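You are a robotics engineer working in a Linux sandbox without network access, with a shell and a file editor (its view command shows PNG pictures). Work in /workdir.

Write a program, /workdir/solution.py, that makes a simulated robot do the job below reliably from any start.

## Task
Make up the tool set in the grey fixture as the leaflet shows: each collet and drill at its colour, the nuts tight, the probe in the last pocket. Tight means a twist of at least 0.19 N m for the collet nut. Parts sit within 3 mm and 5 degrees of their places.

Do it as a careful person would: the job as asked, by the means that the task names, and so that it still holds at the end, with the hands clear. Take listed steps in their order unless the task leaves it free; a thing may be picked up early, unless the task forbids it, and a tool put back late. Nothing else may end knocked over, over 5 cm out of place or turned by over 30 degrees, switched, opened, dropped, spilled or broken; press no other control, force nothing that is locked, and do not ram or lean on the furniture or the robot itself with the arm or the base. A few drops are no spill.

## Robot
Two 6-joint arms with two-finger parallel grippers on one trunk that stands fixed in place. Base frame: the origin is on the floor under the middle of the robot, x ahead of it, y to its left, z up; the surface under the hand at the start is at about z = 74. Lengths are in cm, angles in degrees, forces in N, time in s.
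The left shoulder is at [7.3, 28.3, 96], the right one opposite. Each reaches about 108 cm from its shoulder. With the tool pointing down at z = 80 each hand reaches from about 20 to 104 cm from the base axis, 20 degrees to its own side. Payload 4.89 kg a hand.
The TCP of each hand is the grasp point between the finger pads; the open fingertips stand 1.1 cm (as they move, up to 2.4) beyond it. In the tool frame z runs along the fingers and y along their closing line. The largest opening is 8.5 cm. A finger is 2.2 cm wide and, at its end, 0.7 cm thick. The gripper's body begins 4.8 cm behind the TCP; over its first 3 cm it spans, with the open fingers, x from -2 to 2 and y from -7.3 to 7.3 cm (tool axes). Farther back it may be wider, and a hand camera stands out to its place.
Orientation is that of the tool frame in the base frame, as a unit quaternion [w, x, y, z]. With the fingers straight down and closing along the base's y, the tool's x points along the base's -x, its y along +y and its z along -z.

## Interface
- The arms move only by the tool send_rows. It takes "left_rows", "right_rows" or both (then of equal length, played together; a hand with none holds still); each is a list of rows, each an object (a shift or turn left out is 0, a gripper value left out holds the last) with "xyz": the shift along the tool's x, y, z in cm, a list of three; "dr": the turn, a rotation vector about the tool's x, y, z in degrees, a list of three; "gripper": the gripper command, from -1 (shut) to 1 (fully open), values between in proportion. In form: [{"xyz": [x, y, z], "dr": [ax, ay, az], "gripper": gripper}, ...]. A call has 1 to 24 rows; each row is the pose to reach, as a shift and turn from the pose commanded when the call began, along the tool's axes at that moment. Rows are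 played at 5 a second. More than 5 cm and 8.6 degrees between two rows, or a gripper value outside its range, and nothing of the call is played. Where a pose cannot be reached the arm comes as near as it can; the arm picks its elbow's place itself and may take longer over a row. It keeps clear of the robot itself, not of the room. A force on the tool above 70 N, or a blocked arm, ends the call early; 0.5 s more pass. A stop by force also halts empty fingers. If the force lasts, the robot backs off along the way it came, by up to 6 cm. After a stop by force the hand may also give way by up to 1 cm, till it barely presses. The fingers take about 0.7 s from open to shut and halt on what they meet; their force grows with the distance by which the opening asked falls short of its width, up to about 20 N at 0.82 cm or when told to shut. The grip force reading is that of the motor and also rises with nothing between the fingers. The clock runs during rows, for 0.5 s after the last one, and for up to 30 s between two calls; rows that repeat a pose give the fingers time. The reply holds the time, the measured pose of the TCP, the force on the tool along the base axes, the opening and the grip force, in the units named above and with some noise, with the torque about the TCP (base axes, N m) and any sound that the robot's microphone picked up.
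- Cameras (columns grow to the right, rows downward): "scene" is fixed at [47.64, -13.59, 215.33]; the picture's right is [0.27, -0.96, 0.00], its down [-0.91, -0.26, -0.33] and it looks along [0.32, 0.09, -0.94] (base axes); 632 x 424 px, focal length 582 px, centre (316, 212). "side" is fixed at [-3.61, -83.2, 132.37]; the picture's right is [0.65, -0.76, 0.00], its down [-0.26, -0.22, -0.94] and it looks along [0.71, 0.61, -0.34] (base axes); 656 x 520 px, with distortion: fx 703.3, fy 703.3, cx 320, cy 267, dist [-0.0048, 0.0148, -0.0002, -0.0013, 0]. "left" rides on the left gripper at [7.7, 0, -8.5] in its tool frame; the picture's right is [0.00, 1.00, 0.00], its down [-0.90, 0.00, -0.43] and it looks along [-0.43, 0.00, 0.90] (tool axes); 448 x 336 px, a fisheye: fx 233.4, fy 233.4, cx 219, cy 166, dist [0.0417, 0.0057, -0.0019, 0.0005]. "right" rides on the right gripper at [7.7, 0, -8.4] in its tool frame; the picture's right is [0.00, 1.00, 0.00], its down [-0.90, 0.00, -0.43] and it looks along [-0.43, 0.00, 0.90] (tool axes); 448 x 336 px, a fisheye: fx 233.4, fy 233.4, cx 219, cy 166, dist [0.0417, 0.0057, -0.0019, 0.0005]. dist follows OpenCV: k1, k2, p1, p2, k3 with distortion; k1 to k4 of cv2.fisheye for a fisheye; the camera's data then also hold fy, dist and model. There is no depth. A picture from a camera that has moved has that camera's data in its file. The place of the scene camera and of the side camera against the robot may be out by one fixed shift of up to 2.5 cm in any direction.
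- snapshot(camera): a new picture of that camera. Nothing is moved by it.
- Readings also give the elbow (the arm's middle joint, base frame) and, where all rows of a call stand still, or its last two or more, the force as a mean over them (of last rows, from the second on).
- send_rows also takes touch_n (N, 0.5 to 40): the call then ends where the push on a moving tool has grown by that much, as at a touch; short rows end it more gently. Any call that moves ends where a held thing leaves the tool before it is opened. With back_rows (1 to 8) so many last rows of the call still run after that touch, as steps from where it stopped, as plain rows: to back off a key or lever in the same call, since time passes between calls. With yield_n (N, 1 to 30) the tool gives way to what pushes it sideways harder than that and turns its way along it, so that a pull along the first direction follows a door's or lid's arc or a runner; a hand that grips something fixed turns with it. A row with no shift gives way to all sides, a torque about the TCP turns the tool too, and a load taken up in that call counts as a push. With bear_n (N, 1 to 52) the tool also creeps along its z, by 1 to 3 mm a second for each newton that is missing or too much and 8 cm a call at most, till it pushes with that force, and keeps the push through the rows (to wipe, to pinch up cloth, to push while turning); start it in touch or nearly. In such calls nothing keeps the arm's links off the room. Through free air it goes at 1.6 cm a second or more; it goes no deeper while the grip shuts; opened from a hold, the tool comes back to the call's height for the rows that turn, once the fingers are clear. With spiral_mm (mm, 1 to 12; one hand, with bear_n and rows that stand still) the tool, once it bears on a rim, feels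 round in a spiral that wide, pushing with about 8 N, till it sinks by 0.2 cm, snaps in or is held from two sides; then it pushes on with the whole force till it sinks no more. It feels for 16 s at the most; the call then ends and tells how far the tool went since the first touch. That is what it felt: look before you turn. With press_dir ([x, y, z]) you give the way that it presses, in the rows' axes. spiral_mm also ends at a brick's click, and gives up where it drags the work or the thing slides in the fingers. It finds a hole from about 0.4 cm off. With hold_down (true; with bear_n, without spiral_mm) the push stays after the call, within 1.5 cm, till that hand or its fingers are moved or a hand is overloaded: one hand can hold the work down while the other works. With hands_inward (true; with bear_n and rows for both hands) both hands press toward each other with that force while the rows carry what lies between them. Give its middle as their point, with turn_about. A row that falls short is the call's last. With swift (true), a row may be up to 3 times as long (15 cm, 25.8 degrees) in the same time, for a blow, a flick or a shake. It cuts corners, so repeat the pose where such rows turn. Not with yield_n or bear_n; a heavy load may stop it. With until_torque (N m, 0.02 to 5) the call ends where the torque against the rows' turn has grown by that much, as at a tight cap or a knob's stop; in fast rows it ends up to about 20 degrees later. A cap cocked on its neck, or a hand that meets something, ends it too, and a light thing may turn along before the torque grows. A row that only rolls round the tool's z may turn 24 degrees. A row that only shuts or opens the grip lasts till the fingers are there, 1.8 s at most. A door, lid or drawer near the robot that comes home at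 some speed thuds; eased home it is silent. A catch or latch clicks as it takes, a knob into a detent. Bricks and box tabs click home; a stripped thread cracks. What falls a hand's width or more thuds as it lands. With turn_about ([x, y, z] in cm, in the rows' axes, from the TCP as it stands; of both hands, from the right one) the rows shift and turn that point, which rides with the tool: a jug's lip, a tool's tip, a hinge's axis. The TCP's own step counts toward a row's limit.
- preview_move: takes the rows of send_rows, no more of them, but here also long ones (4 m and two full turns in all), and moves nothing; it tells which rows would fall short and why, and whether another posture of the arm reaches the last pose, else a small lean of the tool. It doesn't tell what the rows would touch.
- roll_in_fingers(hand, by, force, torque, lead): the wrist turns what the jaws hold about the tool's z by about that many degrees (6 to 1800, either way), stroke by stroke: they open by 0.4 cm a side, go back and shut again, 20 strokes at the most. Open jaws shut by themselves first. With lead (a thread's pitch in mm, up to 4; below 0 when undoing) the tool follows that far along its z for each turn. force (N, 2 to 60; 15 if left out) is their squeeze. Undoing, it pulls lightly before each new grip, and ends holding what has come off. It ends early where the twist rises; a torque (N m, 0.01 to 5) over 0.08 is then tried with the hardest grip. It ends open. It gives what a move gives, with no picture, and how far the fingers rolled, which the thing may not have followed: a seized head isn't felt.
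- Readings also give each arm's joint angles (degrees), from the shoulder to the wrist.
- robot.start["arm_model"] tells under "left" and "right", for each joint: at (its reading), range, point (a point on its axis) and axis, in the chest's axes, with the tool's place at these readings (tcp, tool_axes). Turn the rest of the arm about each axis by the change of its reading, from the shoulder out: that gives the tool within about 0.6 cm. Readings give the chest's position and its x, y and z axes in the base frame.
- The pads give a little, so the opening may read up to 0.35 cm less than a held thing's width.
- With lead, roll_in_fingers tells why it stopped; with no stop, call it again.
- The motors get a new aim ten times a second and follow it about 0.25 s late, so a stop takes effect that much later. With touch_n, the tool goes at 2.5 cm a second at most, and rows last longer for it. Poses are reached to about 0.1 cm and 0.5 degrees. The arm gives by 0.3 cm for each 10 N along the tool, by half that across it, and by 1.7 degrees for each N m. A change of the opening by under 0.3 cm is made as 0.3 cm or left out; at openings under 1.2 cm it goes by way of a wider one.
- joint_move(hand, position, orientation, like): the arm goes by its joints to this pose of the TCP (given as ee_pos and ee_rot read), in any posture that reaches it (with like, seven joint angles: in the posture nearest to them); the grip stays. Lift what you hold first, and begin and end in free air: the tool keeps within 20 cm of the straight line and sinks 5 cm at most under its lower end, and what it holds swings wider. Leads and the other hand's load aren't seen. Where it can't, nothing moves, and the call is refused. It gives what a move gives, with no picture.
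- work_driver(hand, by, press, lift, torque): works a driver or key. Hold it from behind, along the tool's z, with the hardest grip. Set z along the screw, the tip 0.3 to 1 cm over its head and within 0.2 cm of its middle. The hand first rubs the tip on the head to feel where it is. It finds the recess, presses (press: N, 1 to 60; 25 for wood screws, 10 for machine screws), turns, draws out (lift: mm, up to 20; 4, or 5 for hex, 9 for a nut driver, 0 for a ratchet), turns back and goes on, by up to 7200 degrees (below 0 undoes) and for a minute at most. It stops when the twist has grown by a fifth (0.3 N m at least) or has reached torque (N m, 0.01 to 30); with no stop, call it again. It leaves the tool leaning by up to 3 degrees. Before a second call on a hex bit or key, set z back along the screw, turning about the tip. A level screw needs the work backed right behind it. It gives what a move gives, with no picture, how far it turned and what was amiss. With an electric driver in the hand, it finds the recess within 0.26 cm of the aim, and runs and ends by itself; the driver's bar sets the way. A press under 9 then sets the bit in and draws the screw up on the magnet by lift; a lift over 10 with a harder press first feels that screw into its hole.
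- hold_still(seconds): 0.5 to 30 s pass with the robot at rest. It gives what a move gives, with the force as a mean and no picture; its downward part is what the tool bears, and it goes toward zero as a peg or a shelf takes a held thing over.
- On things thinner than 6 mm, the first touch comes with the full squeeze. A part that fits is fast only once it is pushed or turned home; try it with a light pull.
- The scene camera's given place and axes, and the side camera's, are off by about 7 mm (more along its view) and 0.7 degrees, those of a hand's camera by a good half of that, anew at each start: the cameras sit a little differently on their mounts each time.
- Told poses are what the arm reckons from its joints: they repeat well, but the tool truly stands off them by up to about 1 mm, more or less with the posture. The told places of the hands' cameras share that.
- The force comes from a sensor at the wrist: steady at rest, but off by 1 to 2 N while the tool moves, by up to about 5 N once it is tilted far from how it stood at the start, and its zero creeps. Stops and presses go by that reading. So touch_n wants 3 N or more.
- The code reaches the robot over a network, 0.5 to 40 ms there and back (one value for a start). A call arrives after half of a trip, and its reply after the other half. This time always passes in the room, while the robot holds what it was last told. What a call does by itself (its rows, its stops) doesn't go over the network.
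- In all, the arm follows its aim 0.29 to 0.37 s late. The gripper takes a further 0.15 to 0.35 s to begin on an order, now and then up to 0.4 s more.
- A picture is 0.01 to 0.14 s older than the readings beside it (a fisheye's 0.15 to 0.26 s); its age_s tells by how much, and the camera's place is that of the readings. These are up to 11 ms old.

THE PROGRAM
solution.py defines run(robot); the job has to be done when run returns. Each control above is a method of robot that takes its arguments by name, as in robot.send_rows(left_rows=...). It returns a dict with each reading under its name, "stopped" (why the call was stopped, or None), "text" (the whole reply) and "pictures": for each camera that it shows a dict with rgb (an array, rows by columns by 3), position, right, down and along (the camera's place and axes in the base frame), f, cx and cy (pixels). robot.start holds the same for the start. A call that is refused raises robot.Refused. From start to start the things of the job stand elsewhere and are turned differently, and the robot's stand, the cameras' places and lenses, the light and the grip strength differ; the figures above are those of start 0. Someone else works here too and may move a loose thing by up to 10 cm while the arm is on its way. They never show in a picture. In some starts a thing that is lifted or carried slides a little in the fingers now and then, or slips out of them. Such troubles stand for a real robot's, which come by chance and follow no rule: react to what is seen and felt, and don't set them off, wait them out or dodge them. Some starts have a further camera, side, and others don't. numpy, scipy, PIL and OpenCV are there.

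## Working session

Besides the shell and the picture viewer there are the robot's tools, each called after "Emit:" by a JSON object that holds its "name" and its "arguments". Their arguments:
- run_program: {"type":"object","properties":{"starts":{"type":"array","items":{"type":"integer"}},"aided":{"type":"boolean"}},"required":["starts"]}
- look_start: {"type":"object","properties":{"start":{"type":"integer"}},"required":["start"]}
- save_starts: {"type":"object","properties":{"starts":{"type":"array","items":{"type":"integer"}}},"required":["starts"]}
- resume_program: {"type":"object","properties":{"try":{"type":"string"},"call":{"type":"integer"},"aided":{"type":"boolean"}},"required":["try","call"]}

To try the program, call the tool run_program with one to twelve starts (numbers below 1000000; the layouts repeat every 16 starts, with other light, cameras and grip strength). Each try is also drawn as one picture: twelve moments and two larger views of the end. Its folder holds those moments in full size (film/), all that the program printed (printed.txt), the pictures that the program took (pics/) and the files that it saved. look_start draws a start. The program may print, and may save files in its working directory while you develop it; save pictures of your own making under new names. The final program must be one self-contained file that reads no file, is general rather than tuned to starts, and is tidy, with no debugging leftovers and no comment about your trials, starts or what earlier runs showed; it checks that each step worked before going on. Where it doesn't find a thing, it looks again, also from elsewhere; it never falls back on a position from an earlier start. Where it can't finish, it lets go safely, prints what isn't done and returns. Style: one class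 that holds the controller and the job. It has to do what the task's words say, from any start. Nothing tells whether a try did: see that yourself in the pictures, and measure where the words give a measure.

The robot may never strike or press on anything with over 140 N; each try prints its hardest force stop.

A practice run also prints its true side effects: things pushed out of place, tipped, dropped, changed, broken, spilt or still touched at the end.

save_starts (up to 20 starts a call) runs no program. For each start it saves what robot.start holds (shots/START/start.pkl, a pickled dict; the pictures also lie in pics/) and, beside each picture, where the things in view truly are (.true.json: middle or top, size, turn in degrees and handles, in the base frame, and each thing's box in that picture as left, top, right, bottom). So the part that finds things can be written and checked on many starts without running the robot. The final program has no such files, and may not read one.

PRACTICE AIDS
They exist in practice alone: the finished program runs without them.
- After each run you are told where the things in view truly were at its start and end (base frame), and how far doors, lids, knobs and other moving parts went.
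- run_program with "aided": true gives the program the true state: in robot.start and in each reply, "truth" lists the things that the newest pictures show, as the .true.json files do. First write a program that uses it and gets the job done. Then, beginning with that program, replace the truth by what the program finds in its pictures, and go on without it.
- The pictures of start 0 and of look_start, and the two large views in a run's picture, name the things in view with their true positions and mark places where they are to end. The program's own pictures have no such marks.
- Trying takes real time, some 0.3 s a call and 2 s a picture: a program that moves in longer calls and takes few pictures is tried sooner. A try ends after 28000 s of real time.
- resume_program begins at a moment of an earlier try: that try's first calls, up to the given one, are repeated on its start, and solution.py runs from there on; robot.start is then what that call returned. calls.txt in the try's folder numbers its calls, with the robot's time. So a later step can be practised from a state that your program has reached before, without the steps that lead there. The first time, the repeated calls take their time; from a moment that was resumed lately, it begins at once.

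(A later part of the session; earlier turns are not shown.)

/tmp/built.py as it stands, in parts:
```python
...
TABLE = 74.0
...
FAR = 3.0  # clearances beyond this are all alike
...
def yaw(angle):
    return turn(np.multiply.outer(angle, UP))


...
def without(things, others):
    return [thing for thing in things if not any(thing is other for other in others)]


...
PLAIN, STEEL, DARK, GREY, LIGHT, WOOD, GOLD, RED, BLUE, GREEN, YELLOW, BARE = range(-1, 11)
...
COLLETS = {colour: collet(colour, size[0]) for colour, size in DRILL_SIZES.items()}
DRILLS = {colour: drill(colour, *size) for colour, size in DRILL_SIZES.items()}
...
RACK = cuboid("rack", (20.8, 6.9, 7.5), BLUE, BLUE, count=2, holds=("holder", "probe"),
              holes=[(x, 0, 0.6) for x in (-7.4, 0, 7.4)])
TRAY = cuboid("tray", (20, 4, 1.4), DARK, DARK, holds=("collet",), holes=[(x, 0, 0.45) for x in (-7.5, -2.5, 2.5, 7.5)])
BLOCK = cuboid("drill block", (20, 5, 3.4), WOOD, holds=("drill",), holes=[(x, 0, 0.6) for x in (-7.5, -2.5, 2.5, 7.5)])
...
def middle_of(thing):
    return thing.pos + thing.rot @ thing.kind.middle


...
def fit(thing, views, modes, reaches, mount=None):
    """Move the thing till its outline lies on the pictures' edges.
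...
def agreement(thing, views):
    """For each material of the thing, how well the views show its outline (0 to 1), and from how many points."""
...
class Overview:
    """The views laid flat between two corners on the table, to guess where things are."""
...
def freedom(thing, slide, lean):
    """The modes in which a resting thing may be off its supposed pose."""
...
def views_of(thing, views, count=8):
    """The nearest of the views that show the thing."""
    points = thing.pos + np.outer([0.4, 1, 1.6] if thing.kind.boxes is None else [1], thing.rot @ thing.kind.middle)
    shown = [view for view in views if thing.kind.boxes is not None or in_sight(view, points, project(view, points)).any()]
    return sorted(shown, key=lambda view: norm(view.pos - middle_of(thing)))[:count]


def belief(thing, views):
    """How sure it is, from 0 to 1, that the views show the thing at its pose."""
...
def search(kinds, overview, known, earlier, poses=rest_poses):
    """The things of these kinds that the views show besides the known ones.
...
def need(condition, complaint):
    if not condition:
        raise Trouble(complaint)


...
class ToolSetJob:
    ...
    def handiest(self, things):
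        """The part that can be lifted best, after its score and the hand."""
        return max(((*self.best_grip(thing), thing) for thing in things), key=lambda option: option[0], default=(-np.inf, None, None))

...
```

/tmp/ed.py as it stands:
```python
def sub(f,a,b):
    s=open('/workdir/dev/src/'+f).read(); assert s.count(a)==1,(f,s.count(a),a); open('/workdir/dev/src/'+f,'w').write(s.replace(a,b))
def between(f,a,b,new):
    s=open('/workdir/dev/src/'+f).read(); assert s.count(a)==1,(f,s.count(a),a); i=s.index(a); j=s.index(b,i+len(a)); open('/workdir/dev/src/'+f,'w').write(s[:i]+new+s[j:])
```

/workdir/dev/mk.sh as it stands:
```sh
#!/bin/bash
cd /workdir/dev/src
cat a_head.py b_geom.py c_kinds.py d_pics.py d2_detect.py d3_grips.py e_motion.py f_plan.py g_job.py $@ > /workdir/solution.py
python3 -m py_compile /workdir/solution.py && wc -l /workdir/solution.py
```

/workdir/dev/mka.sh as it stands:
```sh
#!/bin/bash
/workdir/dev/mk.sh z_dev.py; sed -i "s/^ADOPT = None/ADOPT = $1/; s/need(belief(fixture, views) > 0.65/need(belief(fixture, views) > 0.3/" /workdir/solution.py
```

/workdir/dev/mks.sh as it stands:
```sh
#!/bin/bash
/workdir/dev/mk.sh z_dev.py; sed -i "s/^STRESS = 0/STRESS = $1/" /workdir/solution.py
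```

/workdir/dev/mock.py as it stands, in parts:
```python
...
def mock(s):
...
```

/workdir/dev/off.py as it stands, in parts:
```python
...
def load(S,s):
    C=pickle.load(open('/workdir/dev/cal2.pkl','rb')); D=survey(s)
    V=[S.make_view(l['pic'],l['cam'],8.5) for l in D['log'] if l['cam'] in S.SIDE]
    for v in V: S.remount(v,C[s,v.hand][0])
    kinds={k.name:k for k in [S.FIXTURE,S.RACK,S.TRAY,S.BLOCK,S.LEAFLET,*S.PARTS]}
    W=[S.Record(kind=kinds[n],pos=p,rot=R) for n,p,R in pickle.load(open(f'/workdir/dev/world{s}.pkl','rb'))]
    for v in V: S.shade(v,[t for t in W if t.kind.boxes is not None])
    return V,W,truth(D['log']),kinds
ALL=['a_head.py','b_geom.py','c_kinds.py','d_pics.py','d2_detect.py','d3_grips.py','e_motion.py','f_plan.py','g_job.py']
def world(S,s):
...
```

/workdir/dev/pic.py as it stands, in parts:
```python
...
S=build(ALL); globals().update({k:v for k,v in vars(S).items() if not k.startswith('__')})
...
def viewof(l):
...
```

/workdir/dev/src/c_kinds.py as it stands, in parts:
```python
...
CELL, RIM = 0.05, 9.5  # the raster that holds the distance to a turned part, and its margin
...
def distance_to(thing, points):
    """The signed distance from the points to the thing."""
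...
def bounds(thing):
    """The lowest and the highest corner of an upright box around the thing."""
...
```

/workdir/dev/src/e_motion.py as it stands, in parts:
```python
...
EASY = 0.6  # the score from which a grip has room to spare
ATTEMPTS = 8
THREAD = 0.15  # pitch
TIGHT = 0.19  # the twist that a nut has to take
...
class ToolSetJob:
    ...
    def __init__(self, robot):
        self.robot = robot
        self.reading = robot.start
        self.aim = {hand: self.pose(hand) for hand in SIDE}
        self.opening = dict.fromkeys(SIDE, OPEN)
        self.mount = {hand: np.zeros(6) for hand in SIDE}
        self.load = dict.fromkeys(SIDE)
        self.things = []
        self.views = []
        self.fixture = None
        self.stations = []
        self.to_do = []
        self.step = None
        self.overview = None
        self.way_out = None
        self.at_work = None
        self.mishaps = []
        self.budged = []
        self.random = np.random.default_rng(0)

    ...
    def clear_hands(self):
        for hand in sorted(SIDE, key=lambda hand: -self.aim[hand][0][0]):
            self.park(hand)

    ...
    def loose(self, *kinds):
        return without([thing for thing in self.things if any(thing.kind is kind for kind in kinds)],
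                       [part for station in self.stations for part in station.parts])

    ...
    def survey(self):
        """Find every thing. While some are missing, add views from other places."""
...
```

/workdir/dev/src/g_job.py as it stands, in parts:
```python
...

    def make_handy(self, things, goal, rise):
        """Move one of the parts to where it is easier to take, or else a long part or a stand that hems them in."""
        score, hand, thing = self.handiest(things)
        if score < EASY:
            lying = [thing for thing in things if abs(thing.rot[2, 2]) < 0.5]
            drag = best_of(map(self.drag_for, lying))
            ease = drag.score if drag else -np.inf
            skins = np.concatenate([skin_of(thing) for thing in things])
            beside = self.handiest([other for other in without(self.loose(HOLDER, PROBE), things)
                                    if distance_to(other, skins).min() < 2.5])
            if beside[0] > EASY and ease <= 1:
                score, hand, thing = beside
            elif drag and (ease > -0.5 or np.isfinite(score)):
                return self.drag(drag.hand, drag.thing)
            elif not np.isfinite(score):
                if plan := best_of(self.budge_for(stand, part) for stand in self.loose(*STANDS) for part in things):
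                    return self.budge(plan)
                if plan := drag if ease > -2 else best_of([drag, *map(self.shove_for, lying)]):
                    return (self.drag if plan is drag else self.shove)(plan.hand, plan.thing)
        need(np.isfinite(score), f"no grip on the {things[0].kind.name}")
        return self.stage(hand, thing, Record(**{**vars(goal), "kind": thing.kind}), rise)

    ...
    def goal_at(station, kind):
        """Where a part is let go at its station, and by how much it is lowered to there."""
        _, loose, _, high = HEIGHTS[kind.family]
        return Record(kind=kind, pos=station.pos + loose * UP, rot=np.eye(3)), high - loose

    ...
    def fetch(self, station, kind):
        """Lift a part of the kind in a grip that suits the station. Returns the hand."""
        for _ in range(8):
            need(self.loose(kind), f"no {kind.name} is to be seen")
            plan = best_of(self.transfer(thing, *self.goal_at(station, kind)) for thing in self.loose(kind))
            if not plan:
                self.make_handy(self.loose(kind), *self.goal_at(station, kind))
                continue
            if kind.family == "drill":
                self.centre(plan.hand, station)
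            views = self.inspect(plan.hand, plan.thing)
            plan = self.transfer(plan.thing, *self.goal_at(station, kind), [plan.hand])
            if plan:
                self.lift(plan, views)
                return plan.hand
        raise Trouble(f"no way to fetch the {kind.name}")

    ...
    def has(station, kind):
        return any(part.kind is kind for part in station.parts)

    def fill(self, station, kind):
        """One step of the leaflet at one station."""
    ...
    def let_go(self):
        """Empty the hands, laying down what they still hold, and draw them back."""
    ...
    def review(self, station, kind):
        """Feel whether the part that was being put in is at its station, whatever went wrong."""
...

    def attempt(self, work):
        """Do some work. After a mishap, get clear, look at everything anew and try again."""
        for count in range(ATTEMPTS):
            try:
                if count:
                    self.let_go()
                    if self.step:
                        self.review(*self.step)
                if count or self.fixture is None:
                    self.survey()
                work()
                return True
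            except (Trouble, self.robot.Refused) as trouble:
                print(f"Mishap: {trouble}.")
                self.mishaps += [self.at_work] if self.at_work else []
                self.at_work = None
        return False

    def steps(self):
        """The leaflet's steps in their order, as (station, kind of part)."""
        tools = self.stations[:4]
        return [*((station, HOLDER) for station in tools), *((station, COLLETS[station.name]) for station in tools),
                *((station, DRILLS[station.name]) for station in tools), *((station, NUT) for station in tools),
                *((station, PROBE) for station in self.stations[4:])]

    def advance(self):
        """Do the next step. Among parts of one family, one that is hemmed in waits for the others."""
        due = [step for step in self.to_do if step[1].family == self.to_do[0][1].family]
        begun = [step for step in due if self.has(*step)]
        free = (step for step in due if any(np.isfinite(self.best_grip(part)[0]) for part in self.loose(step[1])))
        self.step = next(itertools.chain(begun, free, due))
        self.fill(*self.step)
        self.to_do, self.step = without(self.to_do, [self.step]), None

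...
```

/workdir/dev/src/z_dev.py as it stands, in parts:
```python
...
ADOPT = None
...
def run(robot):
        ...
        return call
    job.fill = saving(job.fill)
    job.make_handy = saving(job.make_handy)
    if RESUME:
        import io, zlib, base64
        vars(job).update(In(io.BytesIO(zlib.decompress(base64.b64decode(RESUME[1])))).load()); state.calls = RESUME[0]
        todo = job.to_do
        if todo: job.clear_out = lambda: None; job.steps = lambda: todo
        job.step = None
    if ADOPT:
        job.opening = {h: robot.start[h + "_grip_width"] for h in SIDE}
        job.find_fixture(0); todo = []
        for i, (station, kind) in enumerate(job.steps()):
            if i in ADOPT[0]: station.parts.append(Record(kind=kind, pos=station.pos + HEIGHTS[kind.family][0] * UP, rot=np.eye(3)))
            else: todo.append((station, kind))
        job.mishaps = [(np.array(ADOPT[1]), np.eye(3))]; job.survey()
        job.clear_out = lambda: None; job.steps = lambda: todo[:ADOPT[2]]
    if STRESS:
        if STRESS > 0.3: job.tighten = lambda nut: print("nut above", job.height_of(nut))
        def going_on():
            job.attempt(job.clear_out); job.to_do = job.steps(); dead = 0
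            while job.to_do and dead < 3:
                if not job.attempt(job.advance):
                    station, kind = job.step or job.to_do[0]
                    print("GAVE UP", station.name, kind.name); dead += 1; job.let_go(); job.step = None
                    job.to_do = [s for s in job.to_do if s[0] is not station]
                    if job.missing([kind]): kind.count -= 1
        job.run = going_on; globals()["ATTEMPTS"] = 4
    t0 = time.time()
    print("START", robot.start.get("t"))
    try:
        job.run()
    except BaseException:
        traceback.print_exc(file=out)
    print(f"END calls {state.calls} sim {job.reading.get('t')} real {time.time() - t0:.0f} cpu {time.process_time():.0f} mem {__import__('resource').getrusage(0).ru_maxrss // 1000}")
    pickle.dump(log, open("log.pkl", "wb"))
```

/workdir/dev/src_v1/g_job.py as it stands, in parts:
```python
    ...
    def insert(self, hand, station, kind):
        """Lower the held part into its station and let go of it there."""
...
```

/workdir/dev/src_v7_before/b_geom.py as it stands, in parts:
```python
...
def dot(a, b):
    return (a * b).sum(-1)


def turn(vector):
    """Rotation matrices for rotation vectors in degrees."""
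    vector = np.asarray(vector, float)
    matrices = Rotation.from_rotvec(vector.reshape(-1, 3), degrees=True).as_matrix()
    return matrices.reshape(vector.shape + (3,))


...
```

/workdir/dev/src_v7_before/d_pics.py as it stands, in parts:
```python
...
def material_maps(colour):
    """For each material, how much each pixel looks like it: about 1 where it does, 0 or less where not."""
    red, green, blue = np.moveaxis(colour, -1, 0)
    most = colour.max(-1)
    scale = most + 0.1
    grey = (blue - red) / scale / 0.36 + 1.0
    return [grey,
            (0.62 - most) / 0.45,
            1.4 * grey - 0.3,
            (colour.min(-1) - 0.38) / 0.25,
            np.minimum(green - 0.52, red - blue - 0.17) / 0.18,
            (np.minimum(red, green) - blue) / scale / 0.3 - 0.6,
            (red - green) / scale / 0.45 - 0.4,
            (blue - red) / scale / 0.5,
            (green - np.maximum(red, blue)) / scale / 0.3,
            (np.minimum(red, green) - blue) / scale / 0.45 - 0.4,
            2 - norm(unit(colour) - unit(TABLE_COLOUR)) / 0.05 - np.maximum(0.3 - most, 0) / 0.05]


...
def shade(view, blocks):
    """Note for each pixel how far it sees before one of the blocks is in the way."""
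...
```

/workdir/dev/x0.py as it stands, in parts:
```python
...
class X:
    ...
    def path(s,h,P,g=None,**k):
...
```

View /workdir/v/a.png

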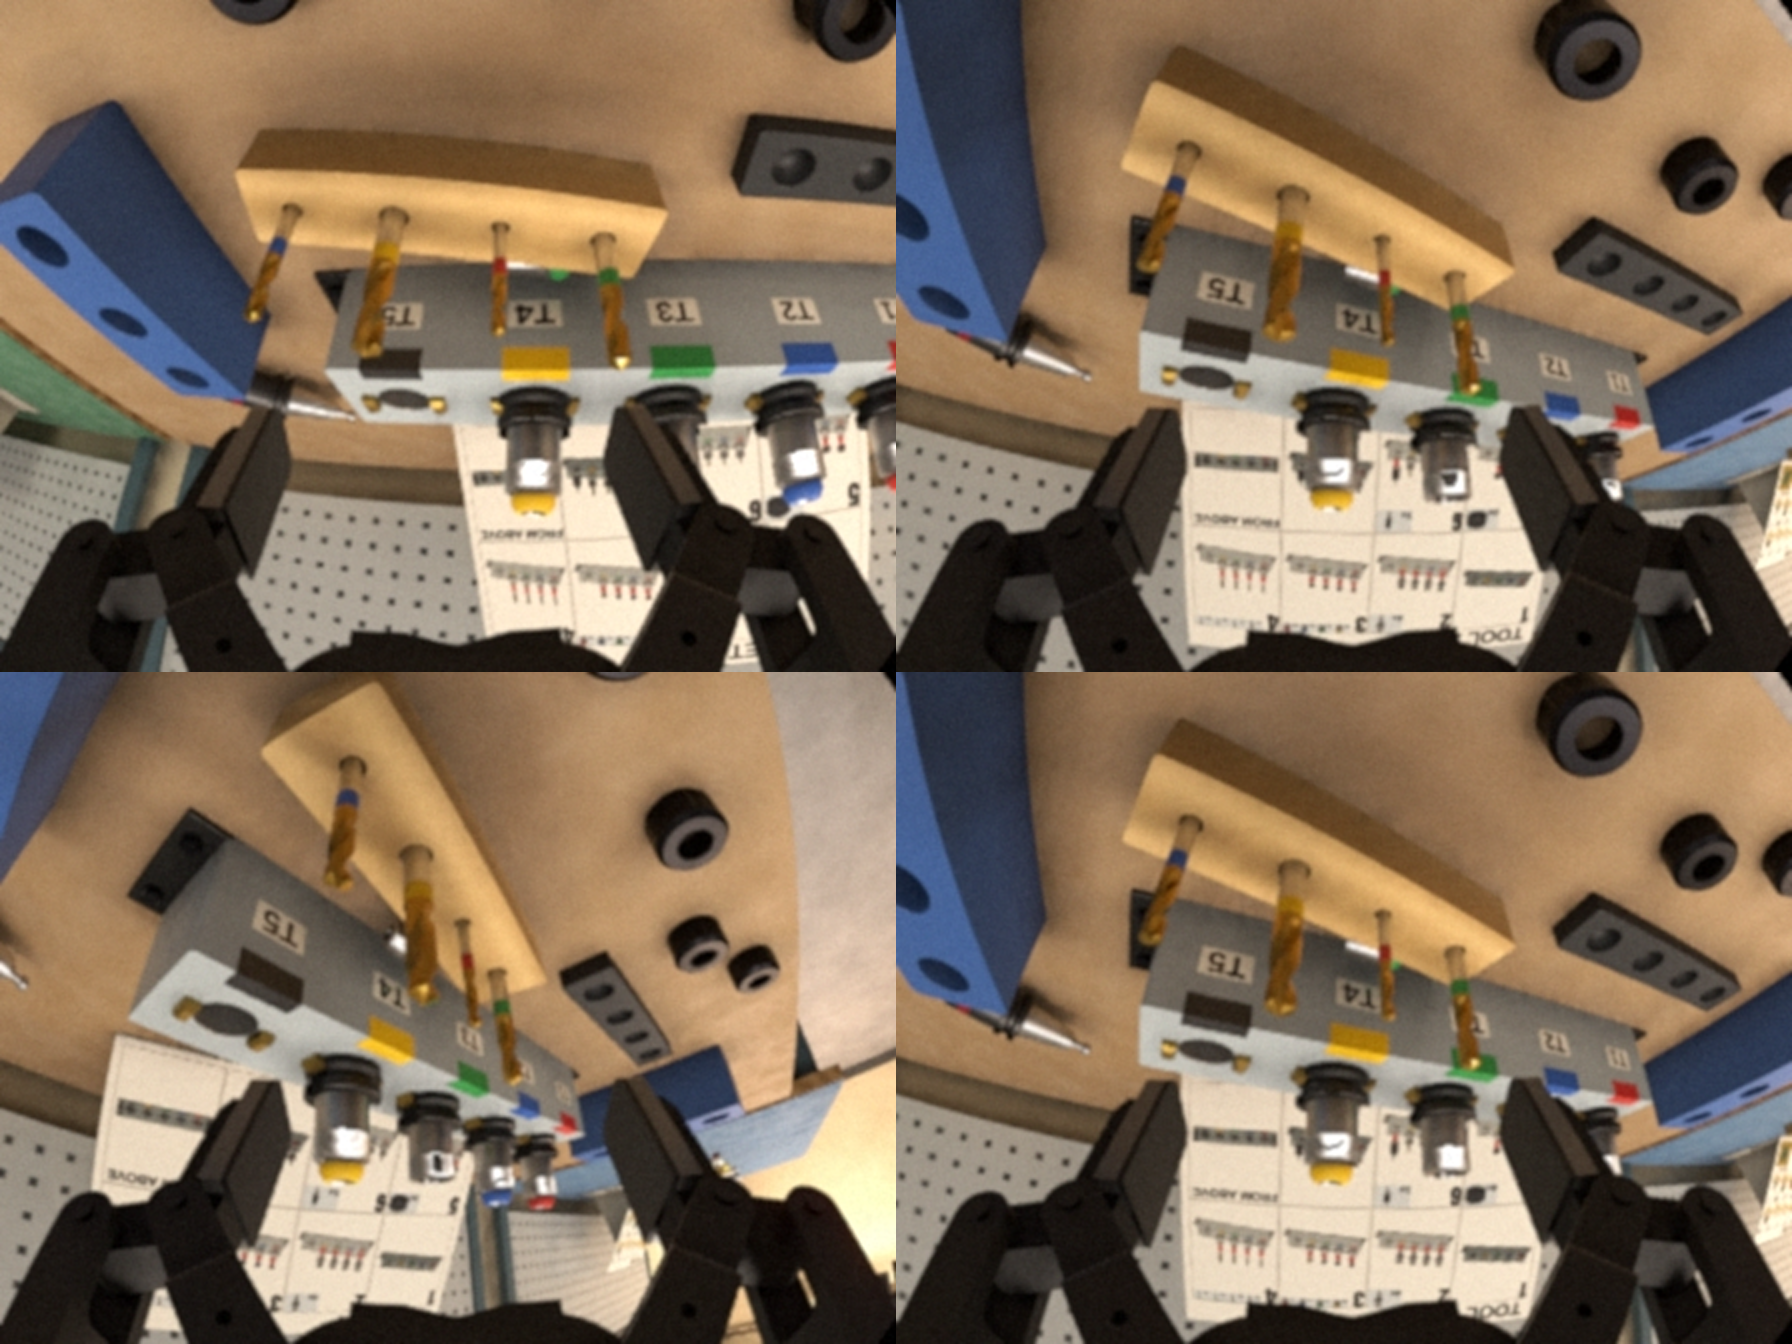

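```bash
cd /workdir; cat > dev/drl.py <<'E'
import sys; sys.path.insert(0,'/workdir/dev')
from pic import *
for run in sys.argv[1:]:
  for d in sorted(glob.glob(f'/workdir/runs/{run}*')):
    L=pickle.load(open(d+'/log.pkl','rb')); P=[l for l in L if l['name']=='snapshot' and 'take_stock' in l['by']][:3]
    V=[viewof(l) for l in P]; B=[t for t in V[0].things if t.kind is BLOCK][0]
    if 'runs/028' not in d and int(d.split('/')[-1][:3])<28: B.rot=B.rot@yaw(90.)
    out={}
    for c,k in DRILLS.items():
        r=[]
        for h in BLOCK.holes:
            t=Record(kind=k,pos=B.pos+B.rot@h,rot=np.eye(3)); fit(t,V,freedom(t,.7,7),(0.7,0.6,0.5,0.4,0.3,0.2,0.2)); s,n=agreement(t,V); r.append((belief(t,V),s[k.paint],s[GOLD]))
        r.sort(reverse=True); out[c]=f'{c} {r[0][0]:.2f}(p{r[0][1]:.2f} g{r[0][2]:.2f}) {r[1][0]:.2f}'
    print(d[-11:],' | '.join(out.values()))
E
python3 dev/drl.py 028 024 022 023
```

```text
028_start74 red 0.79(p0.77 g0.80) 0.13 | blue 0.40(p0.31 g0.70) 0.00 | green 0.67(p0.65 g0.69) 0.00 | yellow 0.65(p0.63 g0.66) 0.13
024_start56 red 0.80(p0.75 g0.86) 0.16 | blue 0.61(p0.52 g0.70) 0.00 | green 0.69(p0.63 g0.74) 0.00 | yellow 0.71(p0.65 g0.78) 0.25
024_start59 red 0.75(p0.76 g0.75) 0.11 | blue 0.59(p0.51 g0.68) 0.00 | green 0.60(p0.55 g0.65) 0.00 | yellow 0.72(p0.66 g0.77) 0.22
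024_start60 red 0.80(p0.77 g0.83) 0.14 | blue 0.66(p0.51 g0.87) 0.00 | green 0.72(p0.65 g0.79) 0.00 | yellow 0.71(p0.67 g0.75) 0.17
024_start61 red 0.80(p0.77 g0.83) 0.10 | blue 0.58(p0.47 g0.69) 0.00 | green 0.69(p0.64 g0.73) 0.00 | yellow 0.69(p0.65 g0.73) 0.17
024_start62 red 0.83(p0.78 g0.89) 0.11 | blue 0.63(p0.52 g0.74) 0.00 | green 0.61(p0.61 g0.61) 0.00 | yellow 0.73(p0.68 g0.78) 0.15
024_start63 red 0.86(p0.78 g0.94) 0.16 | blue 0.70(p0.54 g0.93) 0.00 | green 0.78(p0.72 g0.83) 0.00 | yellow 0.76(p0.68 g0.84) 0.13
022_start34 red 0.85(p0.79 g0.91) 0.12 | blue 0.68(p0.59 g0.78) 0.00 | green 0.69(p0.73 g0.64) 0.00 | yellow 0.72(p0.67 g0.78) 0.12
022_start36 red 0.81(p0.77 g0.85) 0.17 | blue 0.67(p0.52 g0.84) 0.00 | green 0.73(p0.69 g0.76) 0.00 | yellow 0.75(p0.66 g0.83) 0.24
022_start39 red 0.83(p0.78 g0.88) 0.17 | blue 0.69(p0.58 g0.80) 0.00 | green 0.73(p0.66 g0.80) 0.00 | yellow 0.73(p0.68 g0.78) 0.17
022_start42 red 0.80(p0.78 g0.83) 0.14 | blue 0.52(p0.40 g0.73) 0.00 | green 0.72(p0.71 g0.72) 0.00 | yellow 0.66(p0.65 g0.68) 0.09
022_start48 red 0.78(p0.75 g0.81) 0.17 | blue 0.50(p0.38 g0.80) 0.00 | green 0.62(p0.57 g0.67) 0.00 | yellow 0.68(p0.64 g0.73) 0.24
022_start53 red 0.85(p0.80 g0.89) 0.13 | blue 0.66(p0.51 g0.85) 0.00 | green 0.72(p0.66 g0.78) 0.00 | yellow 0.74(p0.67 g0.82) 0.23
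023_start40 red 0.85(p0.79 g0.91) 0.13 | blue 0.70(p0.63 g0.78) 0.00 | green 0.77(p0.70 g0.84) 0.00 | yellow 0.73(p0.66 g0.81) 0.13
023_start43 red 0.84(p0.78 g0.90) 0.15 | blue 0.71(p0.63 g0.79) 0.00 | green 0.73(p0.65 g0.82) 0.00 | yellow 0.75(p0.67 g0.82) 0.27
023_start44 red 0.80(p0.78 g0.82) 0.10 | blue 0.65(p0.50 g0.85) 0.00 | green 0.70(p0.65 g0.75) 0.00 | yellow 0.69(p0.66 g0.73) 0.14
023_start45 red 0.83(p0.76 g0.89) 0.11 | blue 0.62(p0.48 g0.77) 0.00 | green 0.75(p0.64 g0.85) 0.00 | yellow 0.72(p0.65 g0.79) 0.31
023_start46 red 0.83(p0.79 g0.88) 0.15 | blue 0.67(p0.57 g0.77) 0.00 | green 0.70(p0.68 g0.72) 0.00 | yellow 0.74(p0.68 g0.80) 0.25
023_start47 red 0.86(p0.79 g0.93) 0.12 | blue 0.70(p0.54 g0.90) 0.00 | green 0.77(p0.70 g0.84) 0.00 | yellow 0.74(p0.68 g0.80) 0.15
```

```bash
cd /workdir/dev; python3 - <<'E'
from ed import *
sub('d_pics.py','            (blue - red) / scale / 0.5,\n','            grey - 0.93,\n')
E
cd ..; python3 dev/drl.py 028 022_start48 022_start42 024_start61 023_start43
cat > dev/blue.py <<'E'
# false positives for blue kinds: search with the true blue parts known, and count beliefs of further candidates
import sys; sys.path.insert(0,'/workdir/dev')
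from pic import *
for d in eval(sys.argv[1]):
    d=glob.glob(f'/workdir/runs/02*_start{d}')[-1]; L=pickle.load(open(d+'/log.pkl','rb')); P=[l for l in L if l['name']=='snapshot']
    first=[l for l in P if 'take_stock' in l['by']][0]; after=[l for l in P if l['n']>first['n'] and 'take_stock' not in l['by'] and 'rummage' not in l['by']][0]
    V=[]
    for l in P[1:17]: l=dict(l,mount=after['mount'],things=after['things']); V.append(viewof(l))
    W=V[0].things
    for t in W:
        if t.kind in (TRAY,BLOCK): t.rot=t.rot@yaw(90.)
    for v in V: shade(v,[t for t in W if t.kind.boxes is not None])
    F=W[0]; O=Overview(V,F.pos-[38,70,0],F.pos+[30,70,0]); S.SURE=0.05; out=[]
    for k in (COLLETS['blue'],DRILLS['blue'],RACK):
        own=[t for t in W if t.kind is k]; k.count+=1; r=search([k],O,W,[]); k.count-=1
        out.append(f"{k.name} {[round(belief(t,views_of(t,V)),2) for t in own]} false {[(round(t.belief,2),middle_of(t).round()) for t in r]}")
    print(d[-11:],' | '.join(out).replace('np.float64',''),flush=True)
E
dev/par.sh dev/blue.py "[56,59,60,61,62,63,48,34,36,42]"
```

```text
028_start74 red 0.79(p0.77 g0.80) 0.13 | blue 0.55(p0.42 g0.71) 0.00 | green 0.67(p0.65 g0.69) 0.00 | yellow 0.65(p0.63 g0.66) 0.13
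022_start48 red 0.78(p0.75 g0.81) 0.17 | blue 0.65(p0.50 g0.81) 0.00 | green 0.62(p0.57 g0.67) 0.00 | yellow 0.68(p0.64 g0.73) 0.24
022_start42 red 0.80(p0.78 g0.83) 0.14 | blue 0.62(p0.50 g0.74) 0.00 | green 0.72(p0.71 g0.72) 0.00 | yellow 0.66(p0.65 g0.68) 0.09
024_start61 red 0.80(p0.77 g0.83) 0.10 | blue 0.62(p0.55 g0.70) 0.00 | green 0.69(p0.64 g0.73) 0.00 | yellow 0.69(p0.65 g0.73) 0.17
023_start43 red 0.84(p0.78 g0.90) 0.15 | blue 0.74(p0.69 g0.79) 0.00 | green 0.73(p0.65 g0.82) 0.00 | yellow 0.75(p0.67 g0.82) 0.27
Traceback (most recent call last):
  File "/workdir/dev/blue.py", line 13, in <module>
IndexError: list index out of range
024_start59 blue collet [(0.79)] false [((0.26), array([76., 34., 75.]))] | blue drill [(0.02)] false [] | rack [(0.83), (0.78)] false [((0.38), array([92., 29., 82.]))]
024_start61 blue collet [(0.85)] false [((0.31), array([76., 44., 75.]))] | blue drill [(0.11)] false [] | rack [(0.89), (0.83)] false [((0.33), array([88., 46., 82.]))]
024_start63 blue collet [(0.88)] false [((0.39), array([84., 43., 75.]))] | blue drill [(0.03)] false [] | rack [(0.89), (0.85)] false [((0.36), array([ 97., -25.,  82.]))]
022_start34 blue collet [(0.88)] false [((0.28), array([ 76., -45.,  75.]))] | blue drill [(0.17)] false [] | rack [(0.88), (0.79)] false [((0.36), array([ 88., -47.,  82.]))]
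022_start42 blue collet [(0.87)] false [((0.28), array([90., 34., 75.]))] | blue drill [(0.12)] false [] | rack [(0.89), (0.83)] false [((0.35), array([70., 29., 82.]))]
```

```bash
cd /workdir/dev; python3 - <<'E'
from ed import *
sub('d_pics.py','            grey - 0.93,\n','            (blue - red) / scale / 0.5,\n')
E
cd ..; dev/par.sh dev/blue.py "[59,61,63,34,42,60]"; grep -h "refind blue drill" runs/02[234]*/out.txt | awk '{print $(NF-1), $NF}' | sort | head -20 | tr '\n' ';'
```

```text
024_start59 blue collet [(0.76)] false [((0.27), array([ 79., -40.,  75.]))] | blue drill [(0.01)] false [] | rack [(0.66), (0.64)] false [((0.31), array([92., 29., 82.]))]
024_start63 blue collet [(0.87)] false [((0.29), array([84., 43., 75.]))] | blue drill [(0.02)] false [] | rack [(0.82), (0.74)] false [((0.33), array([ 97., -25.,  82.]))]
022_start42 blue collet [(0.86)] false [((0.33), array([91., 34., 75.]))] | blue drill [(0.09)] false [] | rack [(0.78), (0.73)] false [((0.3), array([70., 29., 82.]))]
024_start61 blue collet [(0.83)] false [((0.33), array([89., 44., 75.]))] | blue drill [(0.08)] false [] | rack [(0.77), (0.71)] false [((0.29), array([ 88., -32.,  82.]))]
022_start34 blue collet [(0.86)] false [((0.22), array([ 76., -45.,  75.]))] | blue drill [(0.12)] false [] | rack [(0.77), (0.67)] false [((0.32), array([ 88., -47.,  82.]))]
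024_start60 blue collet [(0.85)] false [((0.13), array([77., 34., 75.]))] | blue drill [(0.05)] false [] | rack [(0.7), (0.66)] false [((0.29), array([93., 29., 82.]))]
b0.33 n2;b0.33 n2;b0.36 n2;b0.37 n2;b0.38 n2;b0.43 n2;b0.43 n2;b0.46 n2;b0.48 n2;b0.49 n2;b0.50 n2;b0.51 n2;b0.51 n2;b0.51 n3;b0.52 n2;b0.53 n3;b0.54 n3;b0.56 n2;b0.56 n3;b0.56 n3;
```

```bash
cd /workdir/dev; python3 - <<'E'
from ed import *
sub('d_pics.py','            (blue - red) / scale / 0.5,\n','            (blue - red) / scale / 0.3,\n')
E
cd ..; python3 dev/drl.py 028 022_start48 022_start42 | cut -c1-80; dev/par.sh dev/blue.py "[59,61,63,34,42,60]"
```

```text
028_start74 red 0.79(p0.77 g0.80) 0.13 | blue 0.51(p0.40 g0.71) 0.00 | green 0.6
022_start48 red 0.78(p0.75 g0.81) 0.17 | blue 0.64(p0.49 g0.81) 0.00 | green 0.6
022_start42 red 0.80(p0.78 g0.83) 0.14 | blue 0.61(p0.48 g0.74) 0.00 | green 0.7
024_start59 blue collet [(0.8)] false [((0.24), array([76., 34., 75.]))] | blue drill [(0.02)] false [] | rack [(0.81), (0.76)] false [((0.37), array([92., 29., 82.]))]
024_start63 blue collet [(0.88)] false [((0.37), array([84., 43., 75.]))] | blue drill [(0.03)] false [] | rack [(0.88), (0.84)] false [((0.35), array([ 97., -25.,  82.]))]
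022_start42 blue collet [(0.88)] false [((0.28), array([89., 34., 75.]))] | blue drill [(0.11)] false [] | rack [(0.87), (0.81)] false [((0.35), array([92., 29., 82.]))]
024_start61 blue collet [(0.86)] false [((0.41), array([90., 44., 75.]))] | blue drill [(0.1)] false [] | rack [(0.88), (0.8)] false [((0.32), array([88., 46., 82.]))]
022_start34 blue collet [(0.89)] false [((0.25), array([ 76., -45.,  75.]))] | blue drill [(0.15)] false [] | rack [(0.86), (0.78)] false [((0.36), array([ 88., -47.,  82.]))]
024_start60 blue collet [(0.88)] false [((0.37), array([90., 34., 75.]))] | blue drill [(0.08)] false [((0.24), array([84., 22., 75.]))] | rack [(0.8), (0.75)] false [((0.32), array([ 91., -35.,  82.]))]
```

```bash
cd /workdir/dev; python3 - <<'E'
from ed import *
sub('d_pics.py','            (blue - red) / scale / 0.3,\n','            grey - 0.93,\n')
E
cat slips.py; python3 slips.py 2>&1 | tail -50 | cut -c1-200
```

```text
import glob,re,pickle,numpy as np
np.set_printoptions(precision=1,suppress=True)
for f in sorted(glob.glob('/workdir/runs/0[12][0189]_*/log.pkl')+glob.glob('/workdir/runs/02[2-9]_*/log.pkl')+glob.glob('/workdir/runs/0[3-9]?_*/log.pkl')):
    try: txt=open(f.replace('log.pkl','out.txt')).read()
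    except: continue
    if 'held thing' not in txt or 'STRESS' in txt: continue
    L=pickle.load(open(f,'rb')); lines=txt.split('\n')
    for i,s in enumerate(lines):
        if 'held thing' in s:
            n=int(re.search(r'#(\d+)',s)[1]); h='left' if 'left hand' in s else 'right'
            pk=[x for x in lines[:i] if 'pick plan' in x][-1]; k=re.search(r'plan\(\w+ ([a-z ]+)\[([^\]]*)',pk)
            l=[l for l in L if l['n']==n][0]
            print(f.split('/')[3],n,k[1],np.array(k[2].split(),float),'->',np.array(l['read'][h+'_ee_pos']),l['args'])
019_start12 85 holder [65.  27.4 76.3] -> [89.4 12.4 88.3] {'touch_n': 7}
019_start12 379 red collet [66.4  0.6 75.8] -> [65.7  1.2 80.5] {}
019_start8 181 holder [ 83.8 -44.4  76.3] -> [ 83.7 -37.5  98.1] {}
021_start32 102 holder [ 87.8 -27.1  76.3] -> [ 94.9 -28.   78.1] {}
021_start32 331 holder [ 87.3 -27.5  76. ] -> [ 82.  -24.   77.7] {'touch_n': 15}
021_start32 1541 probe [103.4 -37.5  76.2] -> [ 89.4 -19.5  87.6] {'touch_n': 7}
021_start32 1638 probe [ 83.7 -47.8  76.2] -> [ 89.2 -19.8  88.5] {'touch_n': 7}
021_start38 94 holder [82.2 38.1 76. ] -> [82.  35.3 91. ] {}
021_start38 207 holder [ 71.  -44.6  76.2] -> [ 72.4 -43.6  80.7] {}
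021_start38 341 holder [101.6  39.1  76.3] -> [87.5 39.  83.4] {}
021_start38 458 red collet [80.9  3.6 75.8] -> [87.6 11.4 95.6] {}
021_start38 560 red collet [72.1 -2.9 75.1] -> [83.6  2.3 92.1] {}
022_start34 239 holder [96.3 16.4 76.3] -> [91.6 24.1 91.4] {}
022_start34 396 blue collet [79.2 17.4 75.8] -> [78.7 16.6 80.6] {}
022_start36 868 probe [101.4 -25.   76.2] -> [101.3 -24.3  85.6] {}
022_start36 957 probe [ 85.9 -43.4  76.2] -> [ 85.4 -41.5  85.5] {}
022_start36 1028 probe [ 85.7 -43.4  76.2] -> [ 82.7 -39.2  87.2] {}
022_start42 157 holder [ 79.9 -44.6  76.3] -> [ 77.6 -44.1  80.2] {}
022_start42 361 green collet [77.5  2.1 76.2] -> [85.  -3.8 96.2] {}
024_start61 103 holder [96.3 45.  76.3] -> [95.5 47.9 84. ] {}
024_start61 356 red collet [77.2 18.4 76.2] -> [84.2 22.9 94.2] {}
024_start61 509 red collet [81.2 18.7 75.2] -> [82.2 19.  78.9] {}
```

```bash
cd /workdir/dev; python3 - <<'E'
from ed import *
between('g_job.py','''    def attempt(self, work):''','''    def steps(self):''','''    def attempt(self, work):
        """Do some work. After a mishap, get clear, look at everything anew and try again."""
        for _ in range(ATTEMPTS):
            try:
                if self.unsure:
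                    self.let_go()
                    if self.step:
                        self.review(*self.step)
                    self.survey()
                    self.unsure = False
                work()
                return True
            except (Trouble, self.robot.Refused) as trouble:
                print(f"Mishap: {trouble}.")
                self.mishaps += [self.at_work] if self.at_work else []
                self.at_work, self.unsure = None, True
        return False

''')
between('g_job.py','''    def advance(self):''','''        self.let_go()
        self.clear_hands()''','''    def due(self):
        """The steps whose turn it is: those of one family, at the stations that aren't put off."""
        steps = [step for step in self.to_do if not step[0].put_off]
        return [step for step in steps if step[1].family == steps[0][1].family]

    def advance(self):
        """Do the next step. Among parts of one family, one that is hemmed in waits for the others."""
        begun = [step for step in self.due() if self.has(*step)]
        free = (step for step in self.due() if np.isfinite(self.handiest(self.loose(step[1]))[0]))
        self.step = next(itertools.chain(begun, free, self.due()))
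        self.fill(*self.step)
        self.to_do, self.step = without(self.to_do, [self.step]), None

    def work_through(self):
        """Do the steps that are left. A station where one fails for good is put off."""
        for station in self.stations:
            station.put_off = False
        while self.due():
            if not self.attempt(self.advance):
                (self.step or self.due()[0])[0].put_off, self.step = True, None

    def run(self):
        self.attempt(self.clear_out)
        self.to_do = self.steps()
        for _ in range(ROUNDS):
            self.work_through()
''')
sub('e_motion.py','ATTEMPTS = 8\n','ATTEMPTS = 8  # at one step\nROUNDS = 2  # through the steps\n')
sub('e_motion.py','''        self.step = None
''','''        self.step = None
        self.unsure = True
''')
between('z_dev.py','''        def going_on():''','''    t0 = time.time()''','''        globals().update(ATTEMPTS=4, ROUNDS=1)
''')
sub('z_dev.py','job.survey()\n        job.clear_out','job.survey(); job.unsure = False\n        job.clear_out')
sub('z_dev.py','        job.step = None\n    if ADOPT','        job.step = None; job.unsure = False\n    if ADOPT')
E
./par.sh dev/mock.py "list(range(16))" 420 > /tmp/m16.txt; cat /tmp/m16.txt | sed 's/ [lrLR]-\?[0-9]*\/[-0-9.]*\(w[0-9.]*\)\?//g; s/ [LR][0-9]\+//g' | cut -c1-200
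```

```text
Still running in the background as job /tmp/bash_jobs.1000/1e797a7681a3 (pid 18541).
```

```bash
cat /tmp/o1 /tmp/o2 | sed 's/ [lrLR]-\?[0-9]*\/[-0-9.]*\(w[0-9.]*\)\?//g; s/ [LR][0-9]\+//g' | cut -c1-200; ps aux | grep mock.py | head -3
```

```text
0 383s sim1273 n550 drag stage drag |h |h |h stage |h stage |c |c |c |c |d |d |d |d |n |n |n |n |p
2 374s sim1194 n517 drag |h |h |h |h stage |c |c |c |c |d |d |d |d |n |n |n |n |p stage
4 345s sim1184 n529 drag drag |h |h |h |h stage |c |c |c |c |d |d |d |d |n |n |n |n |p stage
1 314s sim1231 n534 drag drag |h |h |h |h stage |c |c |c |c |d |d |d |d |n |n |n |n |p stage
3 422s sim1283 n555 drag drag stage |h |h |h |h stage |c |c |c |c |d |d |d |d |n |n |n |n |p budge(drill block[-0.  4.]0) drag
5 305s sim1147 n498 |h |h |h |h stage |c |c |c stage |c |d |d |d |d |n |n |n |n |p
agent    18544  0.0  0.1   5260  4160 ?        S    03:26   0:00 /bin/bash ./par.sh dev/mock.py list(range(16)) 420
agent    18545  0.0  0.0   5260  1952 ?        S    03:26   0:00 /bin/bash ./par.sh dev/mock.py list(range(16)) 420
```

```bash
kill -- -$(cat /tmp/bash_jobs.1000/1e797a7681a3/pid); sleep 1; top -bn1 | head -12 | cut -c1-120; cd /workdir/dev; python3 - <<'E'
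from ed import *
between('g_job.py','''    def make_handy(''','''        score, hand, thing = self.handiest(things)''','''    def make_handy(self, things, goal, rise, stubborn=False):
        """Move one of the parts to where it is easier to take, or else a long part that hems them in.

        Where there is no decent drag, or the parts are stubborn after some, a stand makes way if one can.
        """
''')
sub('g_job.py','elif drag and (ease > -0.5 or np.isfinite(score)):','elif drag and (ease > -2 and not stubborn or np.isfinite(score)):')
sub('g_job.py','''        for _ in range(8):
            need(self.loose(kind)''','''        for count in range(8):
            need(self.loose(kind)''')
sub('g_job.py','self.make_handy(self.loose(kind), *self.goal_at(station, kind))','self.make_handy(self.loose(kind), *self.goal_at(station, kind), count > 1)')
E
cat > prof.py <<'E'
import sys; sys.path.insert(0,'/workdir/dev')
from mock import *
import mock as M, cProfile, pstats
J,R,st=M.mock(3); cProfile.run('J.run()','/tmp/prof'); print(' '.join(st.o))
pstats.Stats('/tmp/prof').sort_stats('cumtime').print_stats(28)
E
OMP_NUM_THREADS=1 python3 prof.py | cut -c1-400 | grep -v '^$'
```

```text
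top - 03:46:56 up 12:42,  0 users,  load average: 2.07, 2.05, 1.75
Tasks: 84 total, 1 running, 79 sleep, 0 d-sleep, 0 stopped, 4 zombie
%Cpu(s):  2.4 us,  0.0 sy,  0.0 ni, 97.6 id,  0.0 wa,  0.0 hi,  0.0 si,  0.0 st 
MiB Mem :   3984.7 total,   3280.8 free,    342.2 used,    607.8 buff/cache     
MiB Swap:      0.0 total,      0.0 free,      0.0 used.   3642.6 avail Mem 

  PID USER      PR  NI    VIRT    RES    SHR S  %CPU  %MEM     TIME+ COMMAND
  441 root      20   0   46892  34708   5444 S   4.9   0.9   5:12.44 python3.13
    1 root      10 -10   66572  14184   9916 S   0.0   0.3   3:43.47 process_a+
    2 root      20   0       0      0      0 S   0.0   0.0   0:00.01 kthreadd
    3 root      20   0       0      0      0 S   0.0   0.0   0:00.00 pool_work+
    4 root       0 -20       0      0      0 I   0.0   0.0   0:00.00 kworker/R+
drag r84/4.2 drag r120/-2.5 stage r120/0.7 |h r-45/2.7 R20 |h r45/2.3 R21 |h r60/2.3 R21 |h stage l90/2.0 r-45/2.4 R21 |c r-30/2.9 |c r-30/2.8 |c r-30/2.8 |c r-30/2.7 |d r-40/2.8 |d r-40/2.8 |d r-40/3.0 |d r-40/2.9 |n r-35/2.8 R17 |n r-35/2.8 R11 |n r-35/2.7 R12 |n r-35/2.7 R15 |p drag r66/-1.6w2.35 drag r84/3.6w4.0 r-45/2.8w4.0 R14
Sat Dec 26 03:54:41 2026    /tmp/prof
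         83715529 function calls (83715222 primitive calls) in 463.784 seconds
   Ordered by: cumulative time
   List reduced from 339 to 28 due to restriction <28>
   ncalls  tottime  percall  cumtime  percall filename:lineno(function)
        1    0.000    0.000  463.784  463.784 {built-in method builtins.exec}
        1    0.000    0.000  463.784  463.784 <string>:1(<module>)
        1    0.000    0.000  463.784  463.784 /tmp/built.py:1937(run)
       18    0.000    0.000  463.666   25.759 /tmp/built.py:1891(attempt)
    46457   13.972    0.000  355.349    0.008 /tmp/built.py:1000(clearance)
     1591    4.511    0.003  339.477    0.213 /tmp/built.py:1268(access)
     1559    0.515    0.000  339.371    0.218 /tmp/built.py:1302(holds)
    52553   76.543    0.001  336.402    0.006 /tmp/built.py:1009(room)
        2    0.000    0.000  308.889  154.444 /tmp/built.py:1929(work_through)
       17    0.000    0.000  308.888   18.170 /tmp/built.py:1921(advance)
    64/20    0.004    0.000  306.374   15.319 /workdir/dev/mock.py:43(g)
  653/427    0.003    0.000  258.322    0.605 {built-in method builtins.max}
       17    0.001    0.000  253.669   14.922 /tmp/built.py:1851(fill)
   190675   85.595    0.000  235.272    0.001 /tmp/built.py:265(distance_to)
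       17    0.001    0.000  231.781   13.634 /tmp/built.py:1746(fetch)
        6    0.002    0.000  219.151   36.525 /tmp/built.py:1690(make_handy)
   120/83    0.001    0.000  201.515    2.428 /tmp/built.py:929(best_of)
        9    0.064    0.007  179.878   19.986 /tmp/built.py:1402(drag_for)
        1    0.000    0.000  154.778  154.778 /tmp/built.py:1723(clear_out)
       58    0.006    0.000  145.505    2.509 /tmp/built.py:1322(transfer)
  4911599  126.518    0.000  126.518    0.000 {method 'reduce' of 'numpy.ufunc' objects}
   543347    1.368    0.000   99.790    0.000 /tmp/built.py:28(norm)
       52    0.001    0.000   92.096    1.771 /tmp/built.py:1750(<genexpr>)
        4    0.001    0.000   77.311   19.328 /tmp/built.py:1648(drag)
       53    0.004    0.000   66.993    1.264 /tmp/built.py:1334(best_grip)
       27    0.000    0.000   56.807    2.104 /tmp/built.py:1342(handiest)
       64    0.000    0.000   56.806    0.888 /tmp/built.py:1344(<genexpr>)
```

```bash
cd /workdir/dev; python3 - <<'E'
from ed import *
between('b_geom.py','''def norm(v):''','''def turn(vector):''','''def dot(a, b):
    return np.einsum("...i,...i->...", a, b)


def norm(v):
    return np.sqrt(dot(v, v))


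def unit(v):
    return v / (norm(v)[..., None] + 1e-12)


''')
between('c_kinds.py','''    local, kind = (points - thing.pos) @ thing.rot, thing.kind''','''def middle_of''','''    (x, y, z), kind = np.tensordot(thing.rot, points - thing.pos, (0, -1)), thing.kind
    if kind.boxes is None:
        rows, columns = kind.distance.shape
        row = np.minimum(np.sqrt(x * x + y * y) / CELL + 0.5, rows - 1).astype(int)
        return kind.distance[row, np.clip((z + RIM) / CELL + 0.5, 0, columns - 1).astype(int)]
    nearest = np.inf
    for middle, half in kind.boxes:
        beyond = np.array([np.abs(place - at) - size for place, at, size in zip((x, y, z), middle, half)])
        nearest = np.minimum(nearest, np.sqrt((np.maximum(beyond, 0) ** 2).sum(0)) + np.minimum(beyond.max(0), 0))
    return nearest


''')
between('e_motion.py','''        radii = np.broadcast_to(radii, points.shape[:2])''','''    def exits''','''        radii = np.broadcast_to(radii, points.shape[1])
        least = (points[..., 2] - radii - TABLE + 0.1).min(-1, initial=FAR)
        lows, highs = points.min(0, initial=1e3) - radii[:, None], points.max(0, initial=-1e3) + radii[:, None]
        for thing in without(self.things, [*ignore, *also]) + list(also):
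            low, high = bounds(thing)
            near = np.flatnonzero((np.maximum(low - highs, lows - high) < FAR).all(-1))
            if len(near):
                least = np.minimum(least, (distance_to(thing, points[:, near]) - radii[near]).min(-1))
        return least

''')
E
grep -n "dot(\|norm(" src/[a-g]*.py | grep -v f_survey0 | grep -i "tones\|uint8\|scores, weights\|peak\|colour" | cut -c1-170; time OMP_NUM_THREADS=1 python3 prof.py | cut -c1-400 | grep -v '^$' | head -22
```

```text
src/d2_detect.py:117:    return min(dot(scores, weights) / max(weights.sum(), 1), 1.3 * scores[paint]) * min(1, counts[paint] / 8)
src/d_pics.py:46:            2 - norm(unit(colour) - unit(TABLE_COLOUR)) / 0.05 - np.maximum(0.3 - most, 0) / 0.05]
src/d_pics.py:138:    return point, pull, material, dot(peak, offsets) / (peak.sum(1) + 1e-9), weight, reach
drag r84/4.2 drag r120/-2.5 stage r120/0.7 |h r-45/2.7 R20 |h r45/2.3 R21 |h r60/2.3 R21 |h stage l90/2.0 r-45/2.4 R21 |c r-30/2.9 |c r-30/2.8 |c r-30/2.8 |c r-30/2.7 |d r-40/2.8 |d r-40/2.8 |d r-40/3.0 |d r-40/2.9 |n r-35/2.8 R17 |n r-35/2.8 R11 |n r-35/2.7 R12 |n r-35/2.7 R15 |p drag r66/-1.6w2.35 drag r84/3.6w4.0 r-45/2.8w4.0 R14
Sat Dec 26 04:00:37 2026    /tmp/prof
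         88900422 function calls (88900115 primitive calls) in 335.757 seconds
   Ordered by: cumulative time
   List reduced from 344 to 28 due to restriction <28>
   ncalls  tottime  percall  cumtime  percall filename:lineno(function)
        1    0.000    0.000  335.757  335.757 {built-in method builtins.exec}
        1    0.000    0.000  335.757  335.757 <string>:1(<module>)
        1    0.000    0.000  335.757  335.757 /tmp/built.py:1937(run)
       18    0.000    0.000  335.484   18.638 /tmp/built.py:1891(attempt)
    46457   15.633    0.000  257.191    0.006 /tmp/built.py:1000(clearance)
     1559    0.507    0.000  238.804    0.153 /tmp/built.py:1302(holds)
     1591    4.853    0.003  237.833    0.149 /tmp/built.py:1268(access)
    64/20    0.006    0.000  221.043   11.052 /workdir/dev/mock.py:43(g)
        2    0.000    0.000  215.403  107.701 /tmp/built.py:1929(work_through)
       17    0.000    0.000  215.402   12.671 /tmp/built.py:1921(advance)
    52553   53.369    0.001  212.835    0.004 /tmp/built.py:1009(room)
       17    0.001    0.000  179.570   10.563 /tmp/built.py:1851(fill)
  653/427    0.003    0.000  173.816    0.407 {built-in method builtins.max}
        6    0.002    0.000  160.811   26.802 /tmp/built.py:1690(make_handy)
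       17    0.001    0.000  155.701    9.159 /tmp/built.py:1746(fetch)
   120/83    0.001    0.000  136.662    1.647 /tmp/built.py:929(best_of)
real	5m36.841s
user	5m32.781s
sys	0m3.833s
```

```bash
cd /workdir; dev/mks.sh 0.35
```

```text
2096 /workdir/solution.py
```

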